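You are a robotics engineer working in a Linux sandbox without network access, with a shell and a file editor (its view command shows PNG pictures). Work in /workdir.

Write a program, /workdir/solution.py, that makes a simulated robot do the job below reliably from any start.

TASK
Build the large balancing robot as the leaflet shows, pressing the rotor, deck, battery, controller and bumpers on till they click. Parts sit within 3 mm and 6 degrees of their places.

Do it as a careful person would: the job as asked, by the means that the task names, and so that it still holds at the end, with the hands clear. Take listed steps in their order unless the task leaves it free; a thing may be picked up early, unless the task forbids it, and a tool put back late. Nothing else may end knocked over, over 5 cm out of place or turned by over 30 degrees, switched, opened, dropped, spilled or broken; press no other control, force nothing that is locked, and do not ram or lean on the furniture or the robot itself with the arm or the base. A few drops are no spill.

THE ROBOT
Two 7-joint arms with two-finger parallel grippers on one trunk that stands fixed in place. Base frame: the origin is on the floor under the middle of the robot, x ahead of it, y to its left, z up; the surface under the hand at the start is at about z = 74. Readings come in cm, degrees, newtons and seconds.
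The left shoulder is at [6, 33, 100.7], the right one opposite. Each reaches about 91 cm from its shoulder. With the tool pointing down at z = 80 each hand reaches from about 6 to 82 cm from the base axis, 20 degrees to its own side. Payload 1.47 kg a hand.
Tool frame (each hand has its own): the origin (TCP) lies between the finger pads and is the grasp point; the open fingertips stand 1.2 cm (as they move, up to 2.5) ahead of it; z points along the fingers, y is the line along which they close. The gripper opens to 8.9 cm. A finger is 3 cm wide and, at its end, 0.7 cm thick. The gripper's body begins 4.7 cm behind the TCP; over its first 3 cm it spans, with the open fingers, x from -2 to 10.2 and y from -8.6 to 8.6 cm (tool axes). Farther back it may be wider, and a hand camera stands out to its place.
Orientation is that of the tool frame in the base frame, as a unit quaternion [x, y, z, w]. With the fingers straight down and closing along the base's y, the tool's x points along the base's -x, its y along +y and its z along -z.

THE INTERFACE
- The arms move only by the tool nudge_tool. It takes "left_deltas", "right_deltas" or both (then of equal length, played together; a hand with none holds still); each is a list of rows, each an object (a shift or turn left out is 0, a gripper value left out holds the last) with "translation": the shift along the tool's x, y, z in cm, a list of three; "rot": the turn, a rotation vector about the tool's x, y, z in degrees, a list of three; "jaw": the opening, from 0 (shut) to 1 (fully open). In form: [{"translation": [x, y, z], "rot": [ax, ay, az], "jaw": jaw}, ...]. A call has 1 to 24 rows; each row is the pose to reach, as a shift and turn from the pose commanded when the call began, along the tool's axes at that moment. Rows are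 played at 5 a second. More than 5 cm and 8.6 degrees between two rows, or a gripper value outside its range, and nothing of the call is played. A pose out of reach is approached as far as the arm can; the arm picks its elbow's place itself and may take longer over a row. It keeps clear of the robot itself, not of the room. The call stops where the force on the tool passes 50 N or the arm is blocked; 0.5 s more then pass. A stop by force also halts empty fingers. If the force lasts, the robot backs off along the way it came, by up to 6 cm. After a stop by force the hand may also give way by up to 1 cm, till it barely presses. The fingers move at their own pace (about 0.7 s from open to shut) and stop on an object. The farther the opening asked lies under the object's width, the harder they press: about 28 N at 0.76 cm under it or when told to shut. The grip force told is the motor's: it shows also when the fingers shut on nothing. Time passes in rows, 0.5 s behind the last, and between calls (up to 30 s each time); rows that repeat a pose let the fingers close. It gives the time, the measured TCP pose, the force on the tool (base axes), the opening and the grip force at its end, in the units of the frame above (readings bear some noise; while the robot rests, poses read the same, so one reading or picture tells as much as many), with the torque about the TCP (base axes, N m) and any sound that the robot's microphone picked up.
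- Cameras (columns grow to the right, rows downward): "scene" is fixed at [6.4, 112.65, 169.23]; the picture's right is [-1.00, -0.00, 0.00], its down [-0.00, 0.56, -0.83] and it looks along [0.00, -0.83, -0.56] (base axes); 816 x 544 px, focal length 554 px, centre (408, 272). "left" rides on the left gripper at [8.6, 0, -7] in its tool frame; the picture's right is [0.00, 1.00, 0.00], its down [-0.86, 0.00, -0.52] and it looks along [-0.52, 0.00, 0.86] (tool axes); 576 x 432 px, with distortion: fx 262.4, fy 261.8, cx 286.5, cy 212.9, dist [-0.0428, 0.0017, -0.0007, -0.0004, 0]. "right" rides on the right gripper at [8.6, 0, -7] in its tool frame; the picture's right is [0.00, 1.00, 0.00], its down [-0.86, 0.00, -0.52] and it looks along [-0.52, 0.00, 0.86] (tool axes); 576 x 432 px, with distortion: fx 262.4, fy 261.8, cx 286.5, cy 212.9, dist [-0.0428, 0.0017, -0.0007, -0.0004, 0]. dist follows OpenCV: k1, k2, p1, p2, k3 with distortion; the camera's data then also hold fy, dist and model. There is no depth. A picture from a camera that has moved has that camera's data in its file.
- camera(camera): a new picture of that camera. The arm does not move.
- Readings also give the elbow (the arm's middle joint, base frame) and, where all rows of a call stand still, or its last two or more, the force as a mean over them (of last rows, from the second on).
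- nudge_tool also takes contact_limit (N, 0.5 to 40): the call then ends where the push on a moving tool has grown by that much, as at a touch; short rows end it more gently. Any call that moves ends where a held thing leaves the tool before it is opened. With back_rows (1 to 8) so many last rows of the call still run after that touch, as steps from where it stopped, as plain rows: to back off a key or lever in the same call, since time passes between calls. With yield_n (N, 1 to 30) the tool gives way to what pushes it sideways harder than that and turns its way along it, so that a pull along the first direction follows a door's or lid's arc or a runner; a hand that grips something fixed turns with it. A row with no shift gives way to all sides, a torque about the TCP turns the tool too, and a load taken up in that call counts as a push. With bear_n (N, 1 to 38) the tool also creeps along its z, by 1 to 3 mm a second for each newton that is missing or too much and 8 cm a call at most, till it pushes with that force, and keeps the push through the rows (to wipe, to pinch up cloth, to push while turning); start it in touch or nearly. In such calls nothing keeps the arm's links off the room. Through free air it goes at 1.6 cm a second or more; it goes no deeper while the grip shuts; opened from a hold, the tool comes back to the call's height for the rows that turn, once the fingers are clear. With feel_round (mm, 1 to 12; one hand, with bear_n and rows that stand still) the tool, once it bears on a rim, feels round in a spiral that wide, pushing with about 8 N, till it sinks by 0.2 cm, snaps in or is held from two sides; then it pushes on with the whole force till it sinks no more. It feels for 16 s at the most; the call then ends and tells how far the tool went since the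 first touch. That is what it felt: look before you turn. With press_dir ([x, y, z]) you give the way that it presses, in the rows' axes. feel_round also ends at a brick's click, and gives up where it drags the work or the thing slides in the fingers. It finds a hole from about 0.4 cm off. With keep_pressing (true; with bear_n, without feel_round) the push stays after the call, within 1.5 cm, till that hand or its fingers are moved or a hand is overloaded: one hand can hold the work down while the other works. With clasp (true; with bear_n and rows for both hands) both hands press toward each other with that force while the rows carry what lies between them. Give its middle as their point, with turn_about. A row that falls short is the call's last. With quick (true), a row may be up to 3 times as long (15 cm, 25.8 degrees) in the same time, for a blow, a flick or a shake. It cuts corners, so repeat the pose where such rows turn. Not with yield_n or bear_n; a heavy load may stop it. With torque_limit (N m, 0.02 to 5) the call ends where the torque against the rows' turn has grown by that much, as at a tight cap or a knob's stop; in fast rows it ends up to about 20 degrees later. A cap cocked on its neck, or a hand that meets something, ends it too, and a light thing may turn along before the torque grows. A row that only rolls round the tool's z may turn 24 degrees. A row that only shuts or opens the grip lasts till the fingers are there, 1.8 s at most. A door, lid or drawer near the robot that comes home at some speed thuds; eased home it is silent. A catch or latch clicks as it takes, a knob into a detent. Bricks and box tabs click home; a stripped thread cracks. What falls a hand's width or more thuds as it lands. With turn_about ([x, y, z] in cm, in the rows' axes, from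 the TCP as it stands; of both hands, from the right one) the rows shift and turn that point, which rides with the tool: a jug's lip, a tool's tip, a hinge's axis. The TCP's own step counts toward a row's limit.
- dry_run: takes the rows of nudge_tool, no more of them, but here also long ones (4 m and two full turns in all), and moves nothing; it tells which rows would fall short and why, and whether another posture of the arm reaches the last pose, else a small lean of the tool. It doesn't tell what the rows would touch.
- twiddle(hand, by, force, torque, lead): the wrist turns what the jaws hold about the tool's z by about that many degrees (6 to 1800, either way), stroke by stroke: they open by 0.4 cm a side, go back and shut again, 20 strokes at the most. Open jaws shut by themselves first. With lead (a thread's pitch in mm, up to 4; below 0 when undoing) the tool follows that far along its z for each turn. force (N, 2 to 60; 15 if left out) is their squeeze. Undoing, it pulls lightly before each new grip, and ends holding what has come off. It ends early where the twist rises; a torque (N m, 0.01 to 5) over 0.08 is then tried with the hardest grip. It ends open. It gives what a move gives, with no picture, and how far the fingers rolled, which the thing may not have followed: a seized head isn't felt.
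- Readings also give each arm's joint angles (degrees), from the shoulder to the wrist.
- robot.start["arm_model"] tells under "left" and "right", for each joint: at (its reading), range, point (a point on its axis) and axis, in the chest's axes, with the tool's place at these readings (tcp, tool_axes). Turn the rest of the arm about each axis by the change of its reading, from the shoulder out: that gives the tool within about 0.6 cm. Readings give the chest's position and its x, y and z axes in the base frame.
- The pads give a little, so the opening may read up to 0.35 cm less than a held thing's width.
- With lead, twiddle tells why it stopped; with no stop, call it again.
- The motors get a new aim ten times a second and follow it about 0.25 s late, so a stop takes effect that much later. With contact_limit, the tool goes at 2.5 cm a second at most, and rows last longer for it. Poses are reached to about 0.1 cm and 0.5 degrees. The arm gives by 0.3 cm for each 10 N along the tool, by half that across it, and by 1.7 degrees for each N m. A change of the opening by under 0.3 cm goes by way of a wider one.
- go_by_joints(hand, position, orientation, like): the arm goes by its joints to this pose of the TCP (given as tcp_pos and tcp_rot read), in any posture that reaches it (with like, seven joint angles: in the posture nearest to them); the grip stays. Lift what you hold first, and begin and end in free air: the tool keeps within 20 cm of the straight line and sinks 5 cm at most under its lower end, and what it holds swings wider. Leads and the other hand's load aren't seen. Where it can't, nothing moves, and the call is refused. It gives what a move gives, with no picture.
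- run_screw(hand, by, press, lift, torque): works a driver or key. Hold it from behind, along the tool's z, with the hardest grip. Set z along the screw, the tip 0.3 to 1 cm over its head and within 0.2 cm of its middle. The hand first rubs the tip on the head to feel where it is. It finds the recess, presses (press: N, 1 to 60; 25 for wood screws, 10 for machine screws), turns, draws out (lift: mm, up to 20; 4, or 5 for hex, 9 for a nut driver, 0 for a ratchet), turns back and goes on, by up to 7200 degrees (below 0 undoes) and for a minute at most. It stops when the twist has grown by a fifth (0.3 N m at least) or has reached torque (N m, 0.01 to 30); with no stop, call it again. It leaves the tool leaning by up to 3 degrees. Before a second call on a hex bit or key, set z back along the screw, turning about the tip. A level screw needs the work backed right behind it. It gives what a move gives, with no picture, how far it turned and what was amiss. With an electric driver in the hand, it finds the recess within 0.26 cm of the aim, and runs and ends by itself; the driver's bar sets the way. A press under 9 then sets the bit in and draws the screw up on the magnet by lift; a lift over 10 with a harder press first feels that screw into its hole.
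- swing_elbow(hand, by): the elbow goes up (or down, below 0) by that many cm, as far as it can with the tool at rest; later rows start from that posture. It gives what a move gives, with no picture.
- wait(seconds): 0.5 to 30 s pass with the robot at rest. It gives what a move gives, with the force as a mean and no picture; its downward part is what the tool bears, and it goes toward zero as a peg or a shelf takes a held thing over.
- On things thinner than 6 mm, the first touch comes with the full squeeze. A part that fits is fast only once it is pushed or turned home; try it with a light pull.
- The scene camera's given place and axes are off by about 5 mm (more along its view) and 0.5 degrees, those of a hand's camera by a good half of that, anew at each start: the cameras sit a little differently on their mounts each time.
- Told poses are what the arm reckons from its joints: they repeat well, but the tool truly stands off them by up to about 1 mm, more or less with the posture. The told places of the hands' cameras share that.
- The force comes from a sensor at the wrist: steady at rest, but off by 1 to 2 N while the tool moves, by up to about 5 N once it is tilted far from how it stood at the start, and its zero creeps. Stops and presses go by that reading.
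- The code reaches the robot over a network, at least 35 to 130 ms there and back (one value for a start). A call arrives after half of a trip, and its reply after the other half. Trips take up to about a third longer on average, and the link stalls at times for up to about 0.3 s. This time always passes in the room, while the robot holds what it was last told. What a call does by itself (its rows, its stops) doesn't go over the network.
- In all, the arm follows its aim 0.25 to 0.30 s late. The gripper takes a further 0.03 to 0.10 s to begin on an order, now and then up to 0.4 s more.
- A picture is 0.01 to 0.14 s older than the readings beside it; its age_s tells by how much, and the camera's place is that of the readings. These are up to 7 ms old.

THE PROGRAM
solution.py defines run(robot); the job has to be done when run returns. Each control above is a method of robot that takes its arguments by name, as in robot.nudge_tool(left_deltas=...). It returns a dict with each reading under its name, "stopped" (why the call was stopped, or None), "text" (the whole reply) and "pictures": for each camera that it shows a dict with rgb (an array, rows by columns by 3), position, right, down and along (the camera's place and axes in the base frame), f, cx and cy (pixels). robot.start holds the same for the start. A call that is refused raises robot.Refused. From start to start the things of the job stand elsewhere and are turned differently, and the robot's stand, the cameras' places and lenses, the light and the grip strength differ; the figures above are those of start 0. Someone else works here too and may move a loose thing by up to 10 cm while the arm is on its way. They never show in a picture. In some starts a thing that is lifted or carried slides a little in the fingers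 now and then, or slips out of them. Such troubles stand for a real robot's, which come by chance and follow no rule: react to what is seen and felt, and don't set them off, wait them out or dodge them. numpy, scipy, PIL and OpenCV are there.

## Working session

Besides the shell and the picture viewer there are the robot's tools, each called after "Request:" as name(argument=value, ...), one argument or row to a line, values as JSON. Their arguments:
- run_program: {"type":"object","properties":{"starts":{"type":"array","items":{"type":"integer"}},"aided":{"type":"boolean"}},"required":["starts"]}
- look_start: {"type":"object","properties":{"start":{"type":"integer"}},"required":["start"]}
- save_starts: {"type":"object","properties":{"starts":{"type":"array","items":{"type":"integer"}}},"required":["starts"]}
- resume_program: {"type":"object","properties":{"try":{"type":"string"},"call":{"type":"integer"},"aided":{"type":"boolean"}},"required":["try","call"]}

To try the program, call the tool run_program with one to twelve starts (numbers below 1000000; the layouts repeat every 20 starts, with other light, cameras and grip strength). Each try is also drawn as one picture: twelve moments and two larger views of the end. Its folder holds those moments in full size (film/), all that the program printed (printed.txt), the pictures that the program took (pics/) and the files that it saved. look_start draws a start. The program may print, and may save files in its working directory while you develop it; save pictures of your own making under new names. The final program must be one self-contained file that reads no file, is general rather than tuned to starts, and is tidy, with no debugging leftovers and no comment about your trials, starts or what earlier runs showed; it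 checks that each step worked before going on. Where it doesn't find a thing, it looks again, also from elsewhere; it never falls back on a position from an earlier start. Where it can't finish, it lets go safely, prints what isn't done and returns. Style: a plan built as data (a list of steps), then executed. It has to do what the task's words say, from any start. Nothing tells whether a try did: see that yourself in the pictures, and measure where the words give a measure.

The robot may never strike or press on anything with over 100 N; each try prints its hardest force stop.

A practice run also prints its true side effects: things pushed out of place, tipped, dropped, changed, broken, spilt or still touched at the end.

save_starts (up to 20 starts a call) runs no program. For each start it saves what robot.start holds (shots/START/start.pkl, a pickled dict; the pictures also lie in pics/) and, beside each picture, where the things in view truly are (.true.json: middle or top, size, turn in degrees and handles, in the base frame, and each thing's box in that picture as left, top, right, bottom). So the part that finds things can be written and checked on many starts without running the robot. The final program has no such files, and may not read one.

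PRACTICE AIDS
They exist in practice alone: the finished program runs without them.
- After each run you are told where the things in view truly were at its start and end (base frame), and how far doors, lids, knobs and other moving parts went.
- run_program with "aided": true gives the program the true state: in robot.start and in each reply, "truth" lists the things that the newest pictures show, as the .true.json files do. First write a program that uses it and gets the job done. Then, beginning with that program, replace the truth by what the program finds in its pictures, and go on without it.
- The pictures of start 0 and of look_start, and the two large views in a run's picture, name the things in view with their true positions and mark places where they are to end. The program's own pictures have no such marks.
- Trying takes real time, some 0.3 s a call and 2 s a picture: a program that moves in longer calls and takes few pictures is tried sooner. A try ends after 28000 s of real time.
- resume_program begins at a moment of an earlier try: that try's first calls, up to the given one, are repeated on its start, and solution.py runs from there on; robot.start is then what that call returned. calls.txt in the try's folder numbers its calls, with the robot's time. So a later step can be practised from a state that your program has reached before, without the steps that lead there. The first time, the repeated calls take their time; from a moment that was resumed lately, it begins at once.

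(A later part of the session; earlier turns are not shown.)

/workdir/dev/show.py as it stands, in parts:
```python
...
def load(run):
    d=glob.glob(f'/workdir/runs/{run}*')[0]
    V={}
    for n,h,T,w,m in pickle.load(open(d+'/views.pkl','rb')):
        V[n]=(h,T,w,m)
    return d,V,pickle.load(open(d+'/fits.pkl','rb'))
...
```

```bash
cd /workdir; cat src/g_bench.py src/e_arm.py
```

```text
# ---------------------------------------------------------------- keeping track of the table

CLEAR_Z = TABLE_Z + 16.5
SURVEY_SPOTS = {'right': (47, -24), 'left': (46, 30)}
LANDMARKS = ['floor', 'top', 'deck', 'rotor']
OTHER_THINGS = ['face rack', 'post rack', 'leaflet', 'battery', 'controller'] + 4 * ['bumper']
SEARCH_TURNS = {'leaflet': 90, 'post rack': 180, 'top': 90, 'battery': 180, 'rotor': 15, 'bumper': 15}
LOOK_ALIKE = {'floor': (0, 90, 180, 270), 'deck': (0, 180), 'controller': (0, 180)}
BARELY_SEEN, SEEN, PLAINLY_SEEN, WELL_SEEN = 0.15, 0.3, 0.42, 0.5  # shares of a thing's edges
STANDS_OUT = 0.045  # the cover of a part that is no mere likeness in the other things


class Unfinished(Exception):
    """The job cannot go on."""


def level(things):
    """Stands things that rest on one another back on the table."""
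    T = things[0].pose
    move(things, pose(*T[:2, 3], TABLE_Z, yaw_of(T)) @ inv(T))


def best_fit(things, changes, views, others, sigma, reaches):
    """Fits the things after each of these (weight, change of pose), and keeps the best fit."""
    results = []
    for weight, change in changes:
        trial = [replace(thing, pose=change @ thing.pose) for thing in things]
        share = fit(trial, views, others + trial, sigma, reaches)
        results.append((weight * share, share, trial))
    _, share, trial = max(results, key=lambda result: result[0], default=(0, 0, things))
    return share, [thing.pose for thing in trial]


def turned(thing):
    """The changes of pose after which a thing looks nearly the same, with equal weights."""
    return [(1, thing.pose @ pose(yaw=yaw) @ inv(thing.pose)) for yaw in LOOK_ALIKE.get(thing.kind, (0,))]


def straighten(thing):
    """Names the most upright of a part's like ends its top, and lays it square if it nearly lies so."""
    T = max((thing.pose @ tumble for tumble in tumbles(thing.kind)), key=lambda T: T[2, 2])
    if HANDLING[thing.kind].turns == ROUND or (thing.kind == 'post' and T[2, 2] < 0.9):
        T = T @ pose(yaw=np.degrees(np.arctan2(-T[2, 0], T[2, 1])))
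    flat = resting(thing.shape, T)
    lies_square = np.abs(apply(flat, thing.shape.corners) - apply(T, thing.shape.corners)).max() < 0.25
    thing.pose = flat if lies_square else T


class Bench:
    """The two arms, and what is known of the things on the table."""

    def __init__(self, robot):
        self.arms = right, left = [Arm(robot, name) for name in SURVEY_SPOTS]
        right.partner, left.partner = left, right
        self.scene, self.table, self.floor = [], None, None

    def group(self, thing):
        """A thing and what stands on it."""
        return [thing] + [part for part in self.scene if part.base is thing]

    def without(self, *things):
        return [thing for thing in self.scene if thing not in things]

    def holder(self):
        return next((arm for arm in self.arms if arm.load), None)

    def passing_height(self, arm, T):
        """The TCP's height at which the hand and its load clear all that stands on the way to T."""
        ends = np.r_[arm.ends(arm.pose), arm.ends(T)]
        hang = -ends[:, 2].min()
        radius = np.linalg.norm(ends[ends[:, 2] < 0, :2], axis=1).max()
        way = arm.way(T)
        points = np.concatenate([[[*way[0], TABLE_Z]]] + [thing.outline() for thing in self.without(arm.load)])
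        apart = cdist(points[:, :2], way).min(1)
        return max(CLEAR_Z + hang, points[apart < radius + 3, 2].max() + hang + 1, points[apart < 14, 2].max() - 3)

    def carry(self, arm, T):
        """Takes the tool up, and across to above T, with room for a load to hang lower than it did."""
        height = self.passing_height(arm, T)
        if arm.load:
            height += next((spare for spare in (3, 2, 1) if arm.reaches(at_height(T, height + spare))), 0)
        if arm.pose[2, 3] < height - 0.5:
            arm.go(at_height(arm.pose, height))
        arm.swing(at_height(T, max(height, T[2, 3])))

    def park(self, arm):
        T = arm.rolled(32, 52 * np.sign(arm.shoulder[1]), 106, 0)
        if np.linalg.norm(T[:2, 3] - arm.pose[:2, 3]) > 1:
            self.carry(arm, T)

    def travel(self, arm, T):
        self.park(arm.partner)
        self.carry(arm, T)

    def look_round(self, arm, xy, z):
        """Four views from above a spot, or from as near to it as the arm gets at its ease."""
        x, y = arm.shoulder[:2] + unit(xy - arm.shoulder[:2]) * np.clip(arm.distance(xy), 30, 56 + (107 - z) / 2)
        self.park(arm.partner)
        views = []
        for roll in np.array([135, 45, -45, -135]) * (1 if arm.roll(arm.pose) > 0 else -1):
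            self.carry(arm, arm.rolled(x, y, z, roll))
            if arm.width < FULL_WIDTH - 0.5:
                arm.grip(FULL_WIDTH)
            views.append(arm.look())
        return views

    def look_at(self, xy, z):
        return self.look_round(min((arm for arm in self.arms if not arm.load), key=lambda arm: arm.distance(xy)), xy, z)

    def overview(self, height):
        return [view for arm in self.arms if not arm.load
                for view in self.look_round(arm, np.array(SURVEY_SPOTS[arm.name], float), height)]

    def find(self, things, survey, least):
        """Moves the things, as one, to where the survey shows them; False if it shows them nowhere."""
        others = self.without(*things)
        allowed = covered(self.table.corners)
        for other in others:
            if other.pose[2, 3] < TABLE_Z + 0.5:
                allowed &= ~covered(other.outline(), 0.5)
        matches = survey.matches(things, SEARCH_TURNS.get(things[0].kind, 360), allowed, 24)
        variants = [(score, change @ turn) for score, change in matches[:1] for _, turn in turned(things[0])]
        for changes in matches[1:8] + variants, matches[8:]:
            share, poses = best_fit(things, changes, survey.views, others, ON_TABLE, (4, 2, 2))
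            if share > least:
                for thing, T in zip(things, poses):
                    thing.pose = T
                return True
        return False

    def collect(self, kinds, views, least):
        """Makes up the scene of a thing of each kind, looking again from elsewhere for any not seen."""
        survey, self.scene = Survey(views), []
        if not self.table:
            table = survey.table()
            for user in self, *self.arms, *views:
                user.table = table
        for kind in kinds:
            things = unpacked(kind)
            if not self.find(things, survey, least):
                survey = Survey(self.overview(100))
                if not self.find(things, survey, least):
                    raise Unfinished(f'no {kind} is to be seen')
            self.scene += things

    def survey(self):
        """Finds everything on the table, and measures on the way how the cameras are mounted."""
        views = self.overview(107)
        self.collect(LANDMARKS, views, BARELY_SEEN)
        for arm in self.arms[::-1]:
            mark = min(self.scene[:2], key=lambda thing: arm.distance(thing.pose[:2, 3]))
            near = self.look_round(arm, mark.pose[:2, 3], 101)
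            mount = calibrate(near, self.scene, arm.mount)
            for view in views:
                if view.mount is arm.mount:
                    view.mount, view.pose = mount, view.told @ mount
            views, arm.mount = views + near, mount
        self.collect(LANDMARKS + OTHER_THINGS, views, SEEN)
        self.floor = self.scene[0]

    def refit(self, thing, survey, lost):
        """Brings a thing that stands on the table up to date; False if the survey does not show it."""
        things = [one for one in self.group(thing) if one is thing or one is not lost]
        others = self.without(lost, *things)
        if sum(len(Edges(view, one, others)) for view in survey.views for one in things) < 40:
            return False
        share, poses = best_fit(things, [(1, np.eye(4))], survey.views, others, ON_TABLE, (8, 4, 2, 2))
        if share < WELL_SEEN:
            before = thing.pose
            if self.find(self.group(thing), survey, max(PLAINLY_SEEN, share + 0.2)):
                if np.linalg.norm(thing.pose[:2, 3] - before[:2, 3]) < 15 or thing is lost:
                    return True
                move(self.group(thing), before @ inv(thing.pose))
        if share > SEEN:
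            move(self.group(thing), poses[0] @ inv(thing.pose))
        return share > SEEN

    def trace(self, part, views, guesses, least_cover):
        """Looks for a part in any attitude, then again from close by; False if it is not found."""
        others = self.without(part)
        T, share, cover = Search(part, views, others).locate(guesses)
        guesses.append(T)
        if share < SEEN or cover < least_cover:
            return False
        part.pose, part.base = T, None
        part.pose, share, _ = Search(part, self.look_at(part.middle()[:2], 96), others).locate([T])
        straighten(part)
        return share > PLAINLY_SEEN

    def find_again(self, thing):
        """Looks for a thing that is not where it was: first round that place, then everywhere."""
        guesses = [T for T in (thing.pose, thing.origin) if T is not None]
        looks = [(lambda: self.look_at(thing.middle()[:2], 104), STANDS_OUT),
                 (lambda: self.overview(107), -np.inf), (lambda: self.overview(98), -np.inf)]
        for look, least_cover in looks:
            survey = Survey(look())
            for other in self.without(thing):
                if other.base is None and other.tilt() < 1 and abs(other.pose[2, 3] - TABLE_Z) < 0.3:
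                    self.refit(other, survey, thing)
            if (self.trace(thing, survey.views, guesses, least_cover) if thing.kind in PINCHES
                    else self.refit(thing, survey, thing)):
                return
        raise Unfinished(f'the {thing.kind} is not to be found again')


# ---------------------------------------------------------------- the arms

SHOULDERS = {'left': np.array([6.0, 33.0, 100.7]), 'right': np.array([6.0, -33.0, 100.7])}
WRIST_BEHIND, WRIST_ASIDE, ARM_SPAN = 24.7, 7.6, 63.3
ROLL_RANGE = 155.0
FULL_WIDTH = 8.88
DOWN = pose(pitch=180)
FINEST_STEP = np.array([0.1, 0.1, 0.1, 0.5, 0.5, 0.5])
HAND_ENDS = np.array([[x, y, 2.5] for x in (-1.5, 1.5) for y in (-5, 5)] + [[11.2, 0, -6.1]])


class Setback(Exception):
    """A move did not work out; `thing` has to be found anew before the next try."""

    def __init__(self, reason, thing=None):
        super().__init__(reason)
        self.thing = thing


def tool_pose(x, y, z, yaw, lean=0.0):
    """Fingers down. At yaw 0 the camera is on the robot's side; `lean` lifts the fingers from it."""
    return pose(x, y, z, yaw) @ pose(pitch=-lean) @ DOWN


def lean_of(T):
    return float(np.degrees(np.arccos(np.clip(-T[2, 2], -1, 1))))


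def at_height(T, z):
    return raised(T, z - T[2, 3])


def backed(T, distance):
    return T @ pose(z=-distance)


def line(start, end, step):
    """A straight path in rows of at most `step` cm and 8 degrees, with a half step at each end."""
    change = untwist(inv(start) @ end)
    count = max(np.linalg.norm(change[:3]) / step, np.linalg.norm(change[3:]) / 8.0)
    steps = np.r_[0.5, np.ones(int(np.ceil(count)) - 1), 0.5] if count > 0.5 else np.ones(1)
    return [start @ twist(change * share) for share in np.cumsum(steps) / steps.sum()]


class Arm:
    """One arm with its gripper and camera.

    `pose` is where the tool reads, `aim` where it was last sent; they differ by the arm's finest step.
    While it has a `load`, `gripped` is the load's pose in the tool frame as it was gripped or last
    came to rest in the fingers, and `hold` is that pose as last measured.
    """

    def __init__(self, robot, name):
        self.robot, self.name, self.partner = robot, name, None
        self.shoulder = SHOULDERS[name]
        self.mount, self.table = np.eye(4), None
        self.clicks, self.stopped, self.refused = 0, None, []
        self.load = self.gripped = self.hold = self.held_width = self.aim = None
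        self.read(robot.start)

    def read(self, reply):
        self.pose = np.eye(4)
        self.pose[:3, :3] = Rotation.from_quat(reply[self.name + '_tcp_rot']).as_matrix()
        self.pose[:3, 3] = reply[self.name + '_tcp_pos']
        self.width, self.clock = reply[self.name + '_width'], reply['time_s']
        if self.aim is None or np.any(np.abs(untwist(inv(self.aim) @ self.pose)) > 1.5 * FINEST_STEP):
            self.aim = self.pose
        if self.load:
            self.load.pose = self.pose @ self.hold

    def note(self, reply, aim):
        """Takes in the reply to a move of this arm, and checks that neither hand has lost its load."""
        self.stopped = reply['stopped']
        self.aim = None if self.stopped else aim
        self.clicks += bool(re.search('heard:.*(snap|click)', reply['text']))
        self.read(reply)
        self.partner.read(reply)
        for arm in self, self.partner:
            if arm.load and arm.width < arm.held_width / 2:
                load, arm.load = arm.load, None
                raise Setback(f'the {load.kind} left the fingers', load)

    def look(self):
        picture = self.robot.camera(camera=self.name)['pictures'][self.name]
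        view = View(picture, self.pose[:3, 3], self.mount, hand_mask(round(self.width, 1)))
        view.others, view.table = [self.partner.hand()], self.table
        return view

    def hand(self, T=None, width=None):
        """The hand as a thing in the way, where it is or at T."""
        return Thing('hand', hand_body(round(self.width if width is None else width, 1)),
                     self.pose if T is None else T)

    def ends(self, T):
        """Where the outermost points of the hand and its load are from the TCP, with the tool at T."""
        points = np.r_[HAND_ENDS, apply(self.hold, self.load.shape.corners)] if self.load else HAND_ENDS
        return points @ T[:3, :3].T

    def plumb(self, T):
        """T with the fingers turned straight down, and raised so that nothing hangs lower for it."""
        down = about(T[:3, 3], turn_onto(T[:3, 2], DOWN[:3, 2])) @ T
        return raised(down, max(0, self.ends(T)[:, 2].min() - self.ends(down)[:, 2].min()))

    def distance(self, xy):
        return np.linalg.norm(xy - self.shoulder[:2], axis=-1)

    def bearing(self, point):
        dx, dy = point[:2] - self.shoulder[:2]
        return float(np.degrees(np.arctan2(dy, dx)))

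    def heading(self, T):
        """The bearing of the wrist with the tool at T."""
        return self.bearing(backed(T, WRIST_BEHIND)[:3, 3])

    def roll(self, T):
        """The last joint's turn from the middle of its range, with the elbow upright."""
        x, y, _ = pose(yaw=self.heading(T), pitch=20)[:3, 0] @ T[:3, :3]
        return float(np.degrees(np.arctan2(y, x)))

    def rolled(self, x, y, z, roll):
        return tool_pose(x, y, z, self.bearing(np.array([x, y])) + roll + 180)

    def stretch(self, T):
        """Distance from the shoulder to the wrist with the tool at T."""
        towards = T[:3, 3] - WRIST_BEHIND * T[:3, 2] - self.shoulder
        along = towards @ T[:3, 2]
        return float(np.hypot(along, np.linalg.norm(towards - along * T[:3, 2]) - WRIST_ASIDE))

    def reaches(self, T, span=ARM_SPAN):
        refused = any(np.linalg.norm(T[:2, 3] - other[:2, 3]) < 3 and np.abs(T[:3, :3] - other[:3, :3]).max() < 0.4
                      for other in self.refused)
        return 13 < self.stretch(T) <= span and abs(self.roll(T)) <= ROLL_RANGE and not refused

    def way(self, T):
        """Points of the arc round the shoulder along which the joints take the tool to T."""
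        angles = np.radians(np.linspace(self.bearing(self.pose[:2, 3]), self.bearing(T[:2, 3]), 30))
        radii = np.linspace(self.distance(self.pose[:2, 3]), self.distance(T[:2, 3]), 30)
        return self.shoulder[:2] + radii[:, None] * np.c_[np.cos(angles), np.sin(angles)]

    def play(self, poses, width=None, **options):
        """One call that takes the tool through these poses."""
        rows = []
        for T in poses:
            step = untwist(inv(self.aim) @ T)
            rows.append({'translation': step[:3].tolist(), 'rot': step[3:].tolist()})
            if width is not None:
                rows[-1]['jaw'] = float(np.clip(width / FULL_WIDTH, 0, 1))
        self.note(self.robot.nudge_tool(**{self.name + '_deltas': rows}, **options), poses[-1])

    def go(self, T, step=4.0, limit=None):
        """Goes straight to T; False if the tool was stopped, or met a force of `limit`."""
        options = {} if limit is None else {'contact_limit': limit}
        for _ in range(10):
            rows = line(self.aim, T, step)
            self.play(rows[:24], **options)
            if self.stopped or len(rows) <= 24:
                break
        return not self.stopped

    def to_height(self, z, step, limit):
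        return self.go(at_height(self.aim, z), step, limit)

    def ease(self, z, step, limit):
        """Goes up or down to z, and gives way to the side where the load binds."""
        for _ in range(2):
            if self.to_height(z, step, limit):
                return True
            self.play([self.aim] * 4, yield_n=1.5)
            self.aim = self.pose
        return self.to_height(z, step, limit)

    def press(self, poses, force, **options):
        """Goes through these poses while bearing straight down with this force."""
        self.play(poses, bear_n=force, press_dir=(-self.pose[2, :3]).tolist(), **options)
        self.aim = self.pose

    def grip(self, width):
        self.play([self.aim] * 3, width)

    def take(self, thing, hold):
        self.load, self.held_width = thing, self.width
        self.hold = self.gripped = hold

    def is_at(self, T):
        off = untwist(inv(T) @ self.pose)
        return np.linalg.norm(off[:3]) < 1 and np.linalg.norm(off[3:]) < 5

    def by_joints(self, T):
        """Goes to T by the joints, with the elbow upright; False if they find no way."""
        side = -float(np.sign(self.shoulder[1]))
        with contextlib.suppress(self.robot.Refused):
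            for _ in range(2):
                self.note(self.robot.go_by_joints(
                    hand=self.name, position=T[:3, 3].tolist(),
                    orientation=Rotation.from_matrix(T[:3, :3]).as_quat().tolist(),
                    like=[side * self.heading(T), 0, 0, 110, 0, 70, -side * self.roll(T)]), T)
                if self.is_at(T):
                    return True
        return False

    def swing(self, T):
        """Goes to T through free air; if need be with the fingers down on the way."""
        if not self.by_joints(T) and self.go(self.plumb(self.aim)) and self.by_joints(self.plumb(T)):
            self.go(T)
        if not self.is_at(T):
            self.refused.append(T)
            raise Setback(f'the {self.name} arm did not get where it was sent')

    def hover(self, T):
        """Goes to a pose close by, across at the greater height; False if the tool met something."""
        top = max(T[2, 3], self.aim[2, 3])
        for stage in at_height(self.aim, top), at_height(T, top), T:
            if np.any(np.abs(untwist(inv(self.aim) @ stage)) > 1.5 * FINEST_STEP) and not self.go(stage, 1.0, 6):
                return False
        return True

    def settle(self, T, tip):
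        """Brings a point of the tool frame as near to its place at T as the arm's steps allow."""
        for _ in range(6):
            point = apply(self.pose, tip)
            off = np.r_[apply(T, tip) - point, untwist(T @ inv(self.pose))[3:]]
            off *= np.abs(off) > FINEST_STEP * (0.55, 0.55, 2, 0.65, 0.65, 0.65)
            if not off.any():
                break
            self.play([about(point, twist(0.7 * off)) @ self.aim])
```

```bash
cd /workdir; awk '{printf "%s:%s:%s ", $1,$2,substr($4,1,3)} NR%12==0{print ""}' runs/034_start300/calls.txt | sed -n 8,40p; ls runs/034_start300/pics | head -8; cat runs/034_start300/pics/$(ls runs/034_start300/pics | grep json | sed -n 50p); nproc; free -g
```

```text
85:196.0:cam 86:198.6:go_ 87:198.6:cam 88:214.5:go_ 89:218.0:go_ 90:219.9:nud 91:220.0:cam 92:222.6:go_ 93:222.6:cam 94:225.2:go_ 95:225.2:cam 96:227.8:go_ 
97:227.9:cam 98:231.3:go_ 99:234.7:go_ 100:234.8:cam 101:237.3:go_ 102:237.4:cam 103:239.9:go_ 104:240.0:cam 105:242.6:go_ 106:242.6:cam 107:259.3:go_ 108:262.5:go_ 
109:262.6:cam 110:265.1:go_ 111:265.2:cam 112:267.3:go_ 113:267.4:cam 114:270.0:go_ 115:270.0:cam 116:279.4:go_ 117:281.0:nud 118:286.5:nud 119:286.5:cam 120:288.0:nud 
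121:289.4:nud 122:291.1:nud 123:292.5:nud 124:294.5:nud 125:296.3:nud 126:298.6:go_ 127:298.6:cam 128:304.7:nud 129:304.8:cam 130:310.1:nud 131:312.6:nud 132:314.0:nud 
133:315.4:nud 134:316.6:nud 135:318.9:go_ 136:320.3:nud 137:323.8:nud 138:323.8:cam 139:325.1:nud 140:327.2:nud 141:329.0:nud 142:330.4:nud 143:332.4:nud 144:334.1:nud 
145:336.4:go_ 146:336.5:cam 147:343.4:nud 148:343.4:cam 149:345.1:nud 150:345.9:nud 151:346.7:nud 152:347.5:nud 153:352.5:nud 154:357.6:nud 155:359.0:nud 156:360.4:nud 
157:361.4:nud 158:363.5:go_ 159:364.9:nud 160:370.1:nud 161:370.2:cam 162:371.6:nud 163:373.3:nud 164:374.9:nud 165:376.2:nud 166:378.2:nud 167:380.2:nud 168:383.1:go_ 
169:383.1:cam 170:390.2:nud 171:390.2:cam 172:391.8:nud 173:392.6:nud 174:393.4:nud 175:394.2:nud 176:395.0:nud 177:395.8:nud 178:398.1:nud 179:407.1:nud 180:409.6:nud 
181:411.0:nud 182:412.4:nud 183:413.8:nud 184:416.8:go_ 185:418.6:go_ 186:420.4:nud 187:421.1:nud 188:421.3:cam 189:422.8:nud 190:425.5:nud 191:427.3:nud 192:428.7:nud 
193:430.7:nud 194:432.3:nud 195:434.4:go_ 196:435.1:nud 197:439.2:go_ 198:441.0:nud 199:441.0:cam 200:443.6:go_ 201:443.6:cam 202:446.1:go_ 203:446.2:cam 204:448.8:go_ 
205:448.8:cam 206:460.4:go_ 207:460.5:cam 208:463.0:go_ 209:463.1:cam 210:465.6:go_ 211:465.7:cam 212:468.3:go_ 213:468.3:cam 214:485.1:go_ 215:486.7:nud 216:492.1:nud 
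217:492.1:cam 218:493.5:nud 219:495.2:nud 220:496.2:nud 221:497.8:nud 222:499.5:go_ 223:501.5:nud 224:501.6:cam 225:504.1:go_ 226:504.2:cam 227:506.7:go_ 228:506.8:cam 
229:509.3:go_ 230:509.4:cam 231:520.2:go_ 232:520.3:cam 233:522.8:go_ 234:523.0:cam 235:525.5:go_ 236:525.6:cam 237:528.1:go_ 238:528.2:cam 239:541.6:go_ 240:543.2:nud 
241:548.8:nud 242:548.8:cam 243:550.2:nud 244:552.0:nud 245:552.9:nud 246:554.5:nud 247:556.3:go_ 248:558.1:nud 249:558.1:cam 250:560.7:go_ 251:560.7:cam 252:563.3:go_ 
253:563.3:cam 254:565.9:go_ 255:565.9:cam 256:579.3:go_ 257:579.3:cam 258:581.9:go_ 259:581.9:cam 260:584.5:go_ 261:584.5:cam 262:587.1:go_ 263:587.1:cam 264:604.7:go_ 
265:606.5:nud 266:611.6:nud 267:611.7:cam 268:613.1:nud 269:614.7:nud 270:616.2:nud 271:617.0:nud 272:618.6:nud 273:620.3:go_ 274:621.9:nud 275:622.0:cam 276:624.5:go_ 
277:624.5:cam 278:627.1:go_ 279:627.2:cam 280:629.7:go_ 281:629.8:cam 282:641.4:go_ 283:641.5:cam 284:644.0:go_ 285:644.1:cam 286:646.6:go_ 287:646.7:cam 288:649.2:go_ 
289:649.2:cam 290:664.1:go_ 291:665.9:nud 292:671.3:nud 293:671.3:cam 294:672.7:nud 295:674.3:nud 296:676.1:nud 297:677.7:nud 298:679.6:nud 299:681.4:nud 300:683.3:go_ 
301:683.4:cam 302:684.9:nud 303:687.0:go_ 304:691.8:nud 305:691.9:cam 306:693.2:nud 307:695.9:nud 308:697.5:nud 309:698.9:nud 310:700.3:nud 311:701.7:nud 312:703.1:nud 
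313:705.9:go_ 314:707.6:go_ 315:707.6:cam 316:710.1:nud 317:710.2:cam 318:714.2:nud 319:719.6:nud 320:720.8:nud 321:723.5:nud 322:724.9:nud 323:726.7:nud 324:726.8:cam 
325:729.7:go_ 326:731.7:go_ 327:733.1:nud 328:733.9:nud 329:734.0:cam 330:735.4:nud 331:738.2:nud 332:740.0:nud 333:741.5:nud 334:743.5:nud 335:745.1:nud 336:746.5:go_ 
337:746.6:cam 338:749.8:nud 339:749.9:cam 340:753.8:nud 341:759.2:nud 342:760.4:nud 343:762.7:nud 344:764.1:nud 345:765.9:nud 346:765.9:cam 347:769.2:go_ 348:772.4:go_ 
349:774.4:nud 350:775.2:nud 351:775.2:cam 352:776.6:nud 353:779.4:nud 354:781.0:nud 355:782.4:nud 356:784.3:nud 357:785.9:nud 358:788.4:go_ 359:788.5:cam 360:791.1:nud 
361:791.2:cam 362:795.3:nud 363:800.7:nud 364:801.9:nud 365:804.5:nud 366:805.9:nud 367:807.7:nud 368:807.7:cam 369:810.1:go_ 370:814.3:go_ 371:815.9:nud 372:816.0:cam 
373:818.5:go_ 374:818.6:cam 375:821.1:go_ 376:821.2:cam 377:823.7:go_ 378:823.8:cam 379:834.2:go_ 380:834.3:cam 381:836.9:go_ 382:836.9:cam 383:839.4:go_ 384:839.5:cam 
385:842.0:go_ 386:842.1:cam 387:852.5:go_ 388:852.6:cam 389:855.1:go_ 390:855.2:cam 391:857.7:go_ 392:857.8:cam 393:860.3:go_ 394:860.4:cam 395:871.4:go_ 396:871.4:cam 
397:874.0:go_ 398:874.0:cam 399:876.6:go_ 400:876.6:cam 401:879.2:go_ 402:879.2:cam 403:889.3:go_ 404:889.3:cam 405:891.9:go_ 406:891.9:cam 407:894.5:go_ 408:894.5:cam 
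409:897.1:go_ 410:897.2:cam 411:908.1:go_ 412:908.1:cam 413:910.7:go_ 414:910.7:cam 415:913.3:go_ 416:913.3:cam 417:915.9:go_ 418:915.9:cam 419:926.2:go_ 420:926.2:cam 
421:928.8:go_ 422:928.8:cam 423:931.4:go_ 424:931.4:cam 425:934.0:go_ 426:934.0:cam 427:946.0:go_ 428:946.0:cam 429:948.6:go_ 430:948.7:cam 431:951.2:go_ 432:951.2:cam 
433:953.8:go_ 434:953.9:cam 435:965.3:go_ 436:965.3:cam 437:967.9:go_ 438:967.9:cam 439:970.5:go_ 440:970.5:cam 441:973.1:go_ 442:973.1:cam 443:986.3:go_ 444:986.4:cam 
445:989.0:go_ 446:989.0:cam 447:991.5:go_ 448:991.6:cam 449:994.1:go_ 450:994.2:cam 451:1006.8:go_ 452:1006.9:cam 453:1009.4:go_ 454:1009.5:cam 455:1012.0:go_ 456:1012.1:cam 
457:1014.7:go_ 458:1014.7:cam 459:1027.0:go_ 460:1027.1:cam 461:1029.7:go_ 462:1029.7:cam 463:1032.2:go_ 464:1032.3:cam 465:1034.9:go_ 466:1035.0:cam 467:1049.8:go_ 468:1049.8:cam 
469:1052.4:go_ 470:1052.5:cam 471:1055.0:go_ 472:1055.1:cam 473:1057.6:go_ 474:1057.7:cam 475:1069.5:go_ 476:1069.5:cam 477:1072.1:go_ 478:1072.2:cam 479:1074.7:go_ 480:1074.7:cam 
000_left.json
000_left.png
000_right.json
000_right.png
000_scene.json
000_scene.png
004_right.json
004_right.png
{"position": [49.27, 2.49, 90.04], "right": [0.5558, 0.8313, 0.0013], "down": [0.7092, -0.475, 0.5209], "along": [0.4336, -0.2886, -0.8536], "f": 262.4, "cx": 286.5, "cy": 212.9, "fy": 261.8, "dist": [-0.0428, 0.0017, -0.0007, -0.0004, 0], "model": "radial", "age_s": 0.018}2
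               total        used        free      shared  buff/cache   available
Mem:               3           0           3           0           0           3
Swap:              0           0           0
```

```bash
cd /workdir; ls runs/034_start300/pics | grep png | tr '\n' ' '; cat > /tmp/sheet.py <<'E'
import sys, cv2, numpy as np, json
d=sys.argv[1]; out=sys.argv[2]; names=sys.argv[3:]
ims=[]
for n in names:
    im=cv2.imread(f'{d}/{n}.png'); j=json.load(open(f'{d}/{n}.json'))
    cv2.putText(im,n+' '+str(j['position']),(5,18),0,0.55,(0,255,255),2)
    ims.append(im)
while len(ims)%3: ims.append(ims[0]*0)
cv2.imwrite(out,np.vstack([np.hstack(ims[i:i+3]) for i in range(0,len(ims),3)]))
E
```

```text
000_left.png 000_right.png 000_scene.png 004_right.png 006_right.png 009_right.png 011_right.png 015_left.png 018_left.png 020_left.png 023_left.png 026_left.png 028_left.png 031_left.png 033_left.png 037_right.png 040_right.png 042_right.png 045_right.png 051_right.png 061_right.png 064_right.png 076_right.png 086_right.png 088_right.png 103_left.png 105_left.png 107_left.png 110_left.png 115_right.png 117_right.png 119_right.png 122_right.png 125_left.png 127_left.png 130_left.png 132_left.png 136_right.png 138_right.png 140_right.png 142_right.png 147_right.png 156_right.png 158_right.png 168_right.png 177_right.png 179_right.png 194_right.png 203_right.png 205_right.png 223_left.png 235_left.png 237_left.png 239_left.png 241_left.png 244_left.png 246_left.png 248_left.png 250_left.png 255_left.png 262_left.png 264_left.png 266_left.png 268_left.png 271_left.png 273_left.png 275_left.png 277_left.png 282_left.png 289_left.png 291_left.png 293_left.png 295_left.png 298_left.png 300_left.png 302_left.png 304_left.png 309_left.png 317_left.png 319_left.png 321_left.png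 323_left.png 325_left.png 328_left.png 330_left.png 332_left.png 336_left.png 345_left.png 349_right.png 359_right.png 361_right.png 369_right.png 374_left.png 382_left.png 384_left.png 392_left.png 397_right.png 405_right.png 407_right.png 415_right.png 419_left.png 421_left.png 423_left.png 425_left.png 427_left.png 429_left.png 431_left.png 433_left.png 436_left.png 438_left.png 440_left.png 442_left.png 444_left.png 446_left.png 448_left.png 450_left.png 452_left.png 454_left.png 456_left.png 458_left.png 461_left.png 463_left.png 465_left.png 467_left.png 469_left.png 471_left.png 473_left.png 475_left.png 477_left.png 479_left.png 481_left.png 483_left.png 486_left.png 488_left.png 490_left.png 492_left.png 494_left.png 496_left.png 498_left.png 500_left.png 502_left.png 504_left.png 506_left.png 508_left.png 511_left.png 513_left.png 515_left.png 517_left.png 519_left.png 521_left.png 523_left.png 525_left.png 527_left.png 529_left.png 531_left.png 533_left.png 536_left.png 538_left.png 540_left.png 542_left.png 544_left.png 546_left.png 548_left.png 550_left.png 552_left.png 554_left.png 556_left.png 558_left.png 561_left.png 563_left.png 565_left.png 567_left.png 569_left.png 571_left.png 573_left.png 575_left.png 577_left.png 579_left.png 581_left.png 583_left.png 585_left.png 587_left.png 590_left.png 592_left.png 594_left.png 596_left.png 598_left.png 600_left.png 
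```

```bash
cd /workdir; python3 /tmp/sheet.py runs/034_start300/pics /tmp/s1.png 205_right 223_left 235_left 237_left 239_left 241_left 244_left 246_left 255_left;  python3 /tmp/sheet.py runs/034_start300/pics /tmp/s2.png 262_left 271_left 282_left 289_left 298_left 309_left 336_left 345_left 349_right
```

```text
(no output)
```

View /tmp/s1.png

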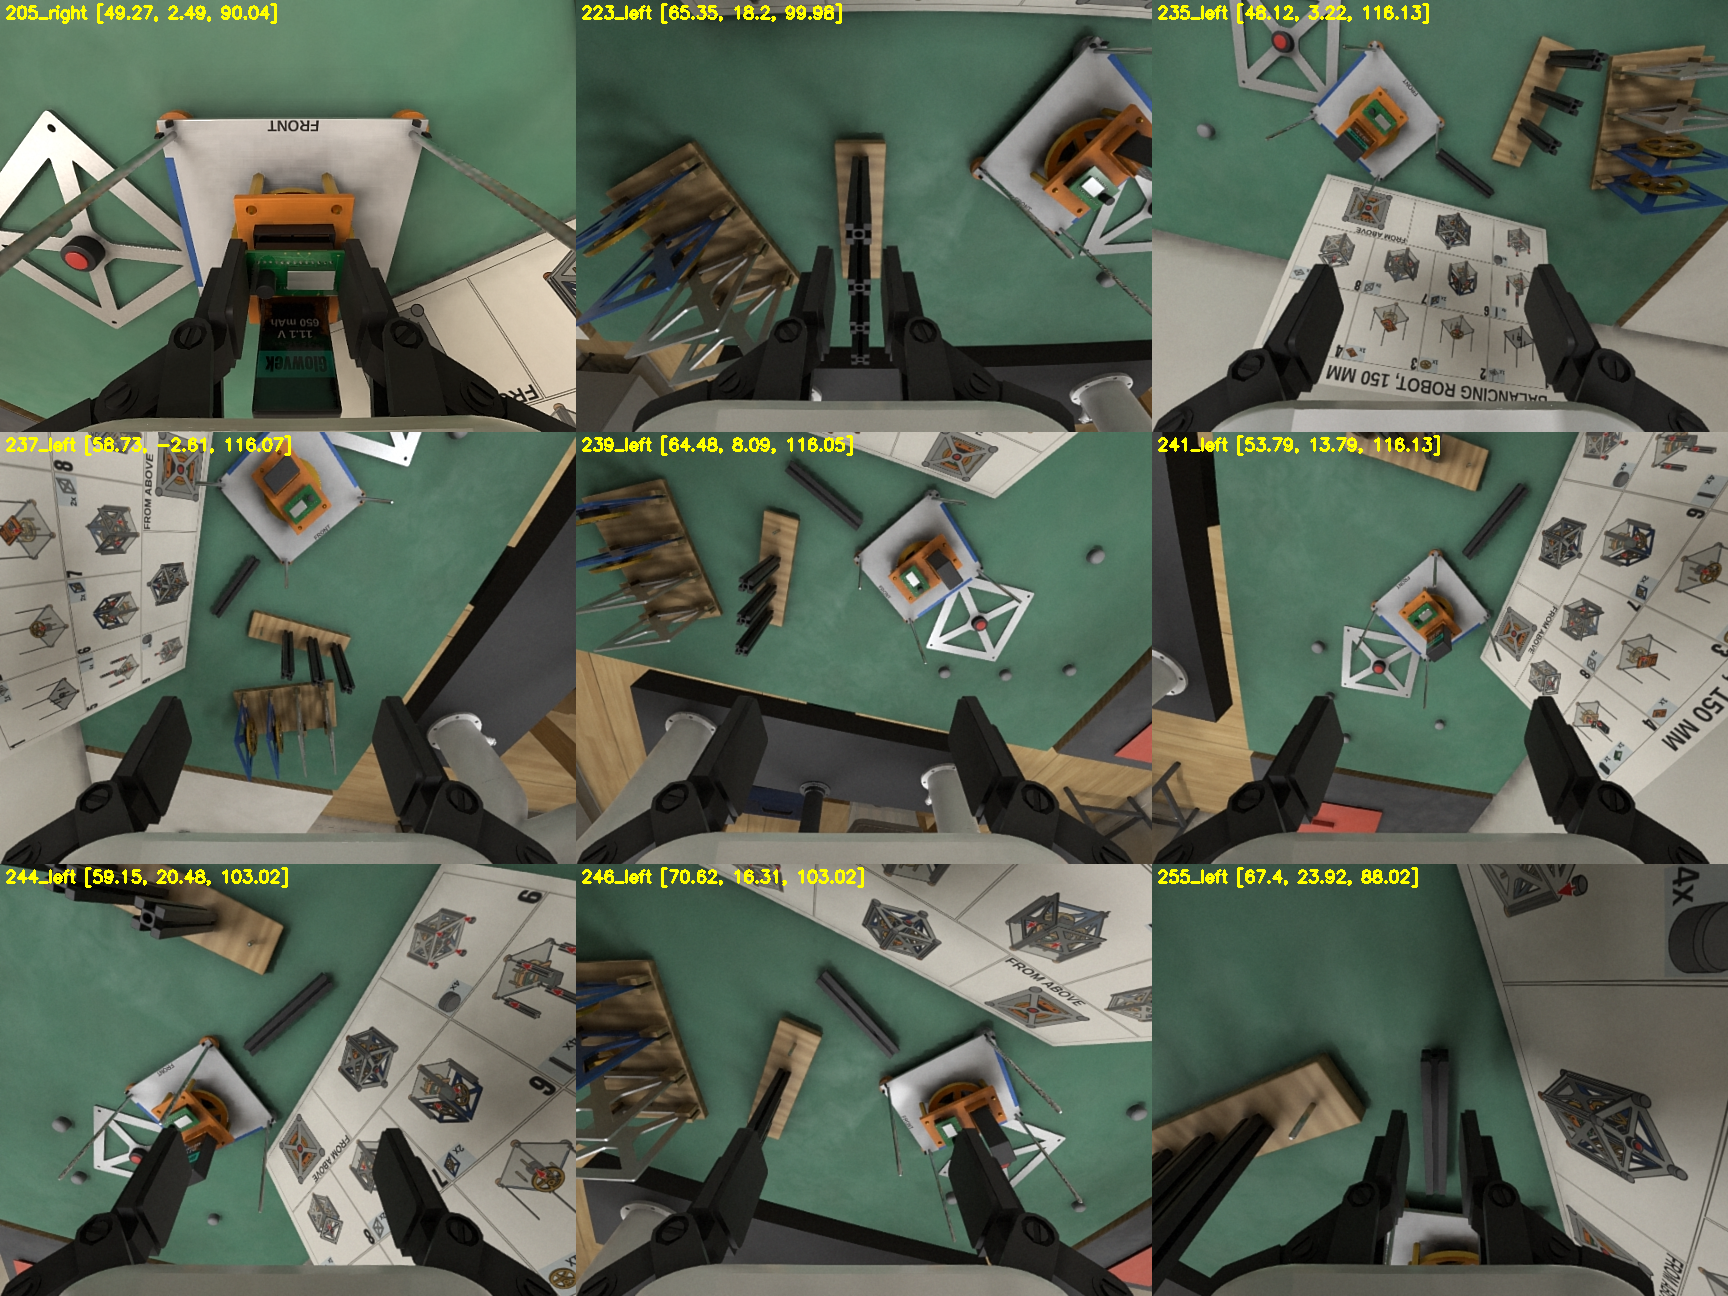

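View /tmp/s2.png

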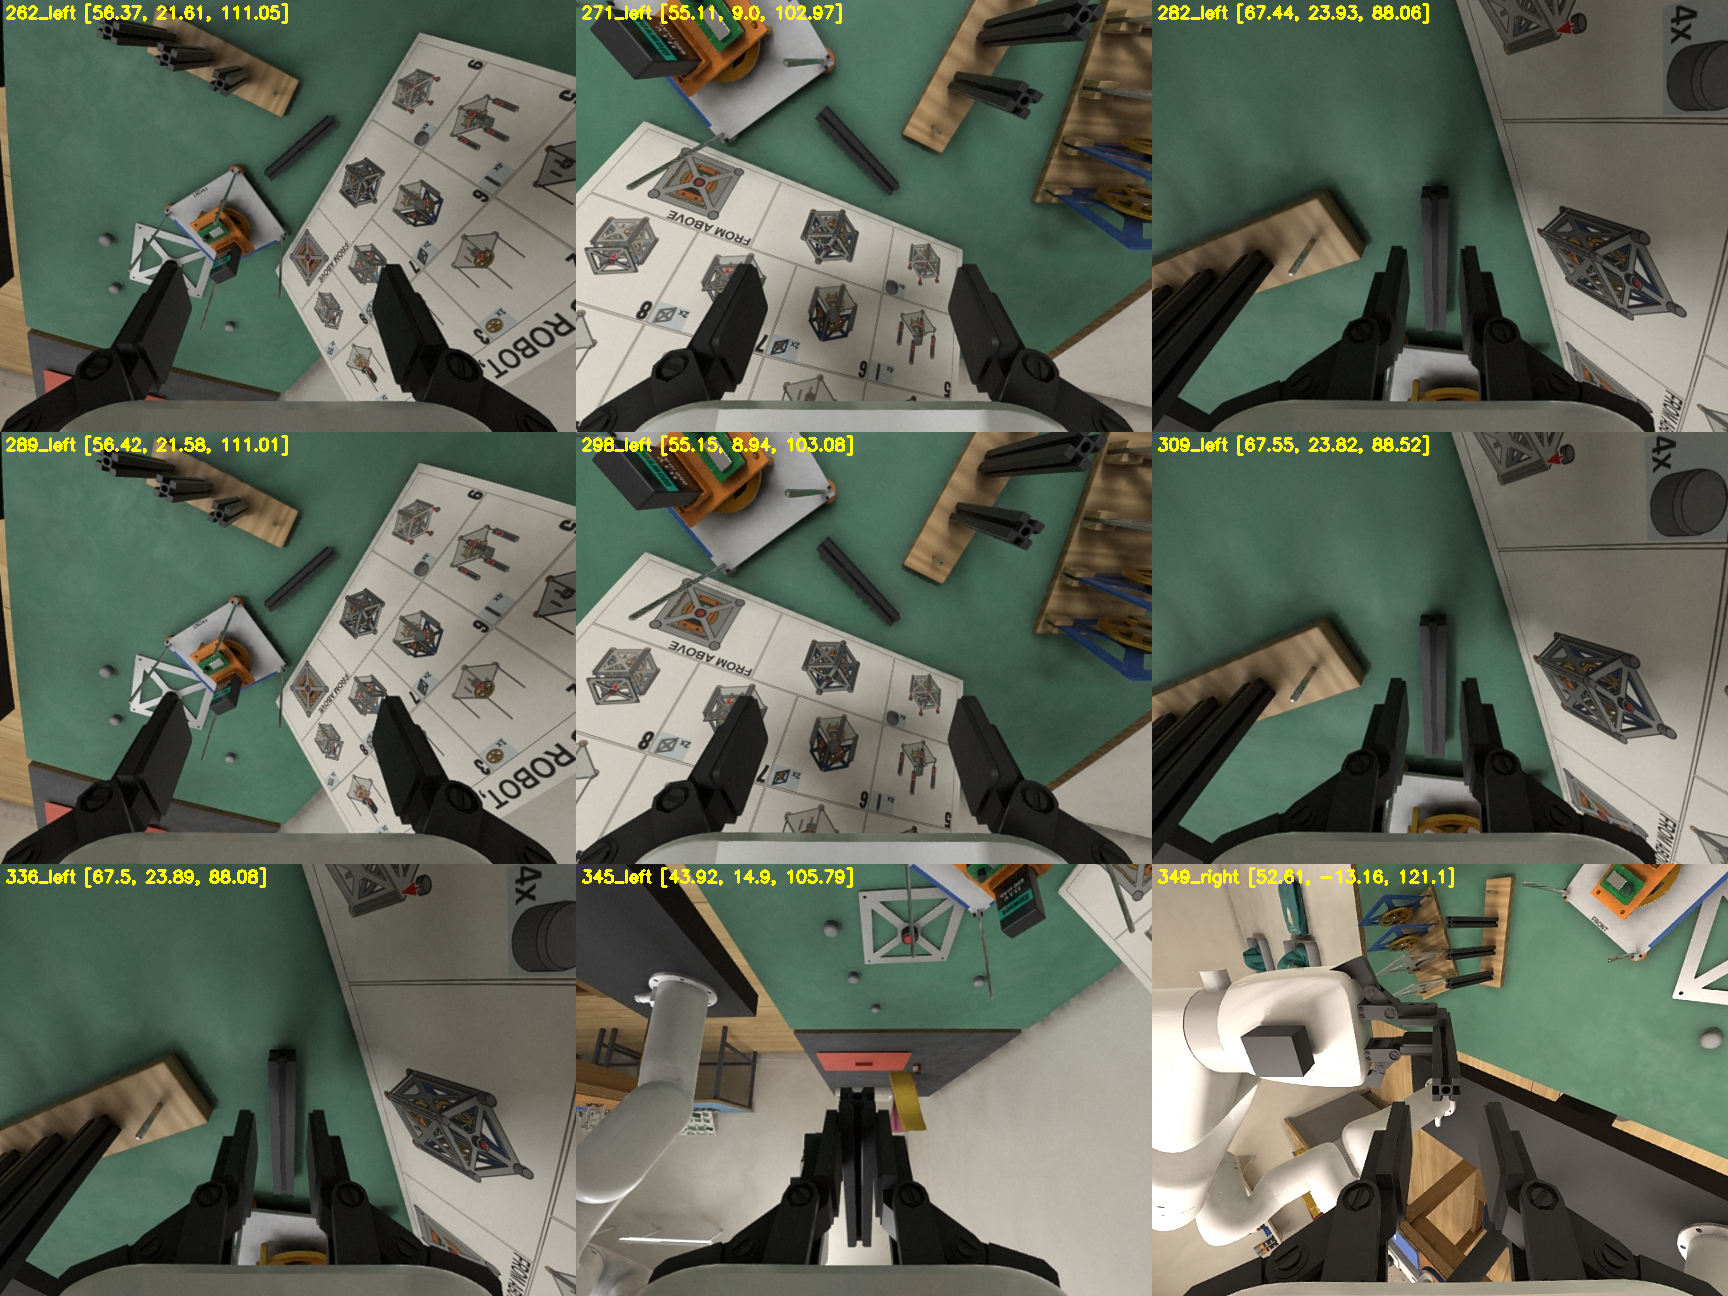

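```bash
cd /workdir; python3 /tmp/sheet.py runs/034_start300/pics /tmp/s1.png 026_left 051_right 061_right 064_right 076_right 086_right 088_right 103_left 105_left 107_left 110_left 147_right; awk '{printf "%s:%s:%s ", $1,$2,substr($4,1,3)} NR%12==0{print ""}' runs/034_start300/calls.txt | sed -n 3,9p
```

```text
25:47.9:go_ 26:47.9:cam 27:52.0:go_ 28:55.4:go_ 29:55.5:cam 30:58.0:go_ 31:58.1:cam 32:60.6:go_ 33:60.7:cam 34:63.2:go_ 35:63.4:cam 36:97.5:go_ 
37:99.1:nud 38:104.5:nud 39:104.6:cam 40:105.9:nud 41:107.2:nud 42:108.8:nud 43:110.2:nud 44:112.2:nud 45:114.0:nud 46:116.4:go_ 47:116.5:cam 48:123.4:nud 
49:123.5:cam 50:124.5:nud 51:129.3:nud 52:131.8:nud 53:133.1:nud 54:134.5:nud 55:136.0:nud 56:138.3:go_ 57:139.7:nud 58:145.1:nud 59:145.2:cam 60:146.6:nud 
61:148.0:nud 62:149.8:nud 63:150.7:nud 64:152.6:nud 65:154.4:nud 66:156.7:go_ 67:156.7:cam 68:163.2:nud 69:163.2:cam 70:164.7:nud 71:165.5:nud 72:170.9:nud 
73:176.3:nud 74:179.6:nud 75:181.0:nud 76:182.2:nud 77:183.8:nud 78:185.0:nud 79:187.3:go_ 80:190.7:go_ 81:190.8:cam 82:193.3:go_ 83:193.4:cam 84:195.9:go_ 
85:196.0:cam 86:198.6:go_ 87:198.6:cam 88:214.5:go_ 89:218.0:go_ 90:219.9:nud 91:220.0:cam 92:222.6:go_ 93:222.6:cam 94:225.2:go_ 95:225.2:cam 96:227.8:go_ 
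97:227.9:cam 98:231.3:go_ 99:234.7:go_ 100:234.8:cam 101:237.3:go_ 102:237.4:cam 103:239.9:go_ 104:240.0:cam 105:242.6:go_ 106:242.6:cam 107:259.3:go_ 108:262.5:go_ 
```

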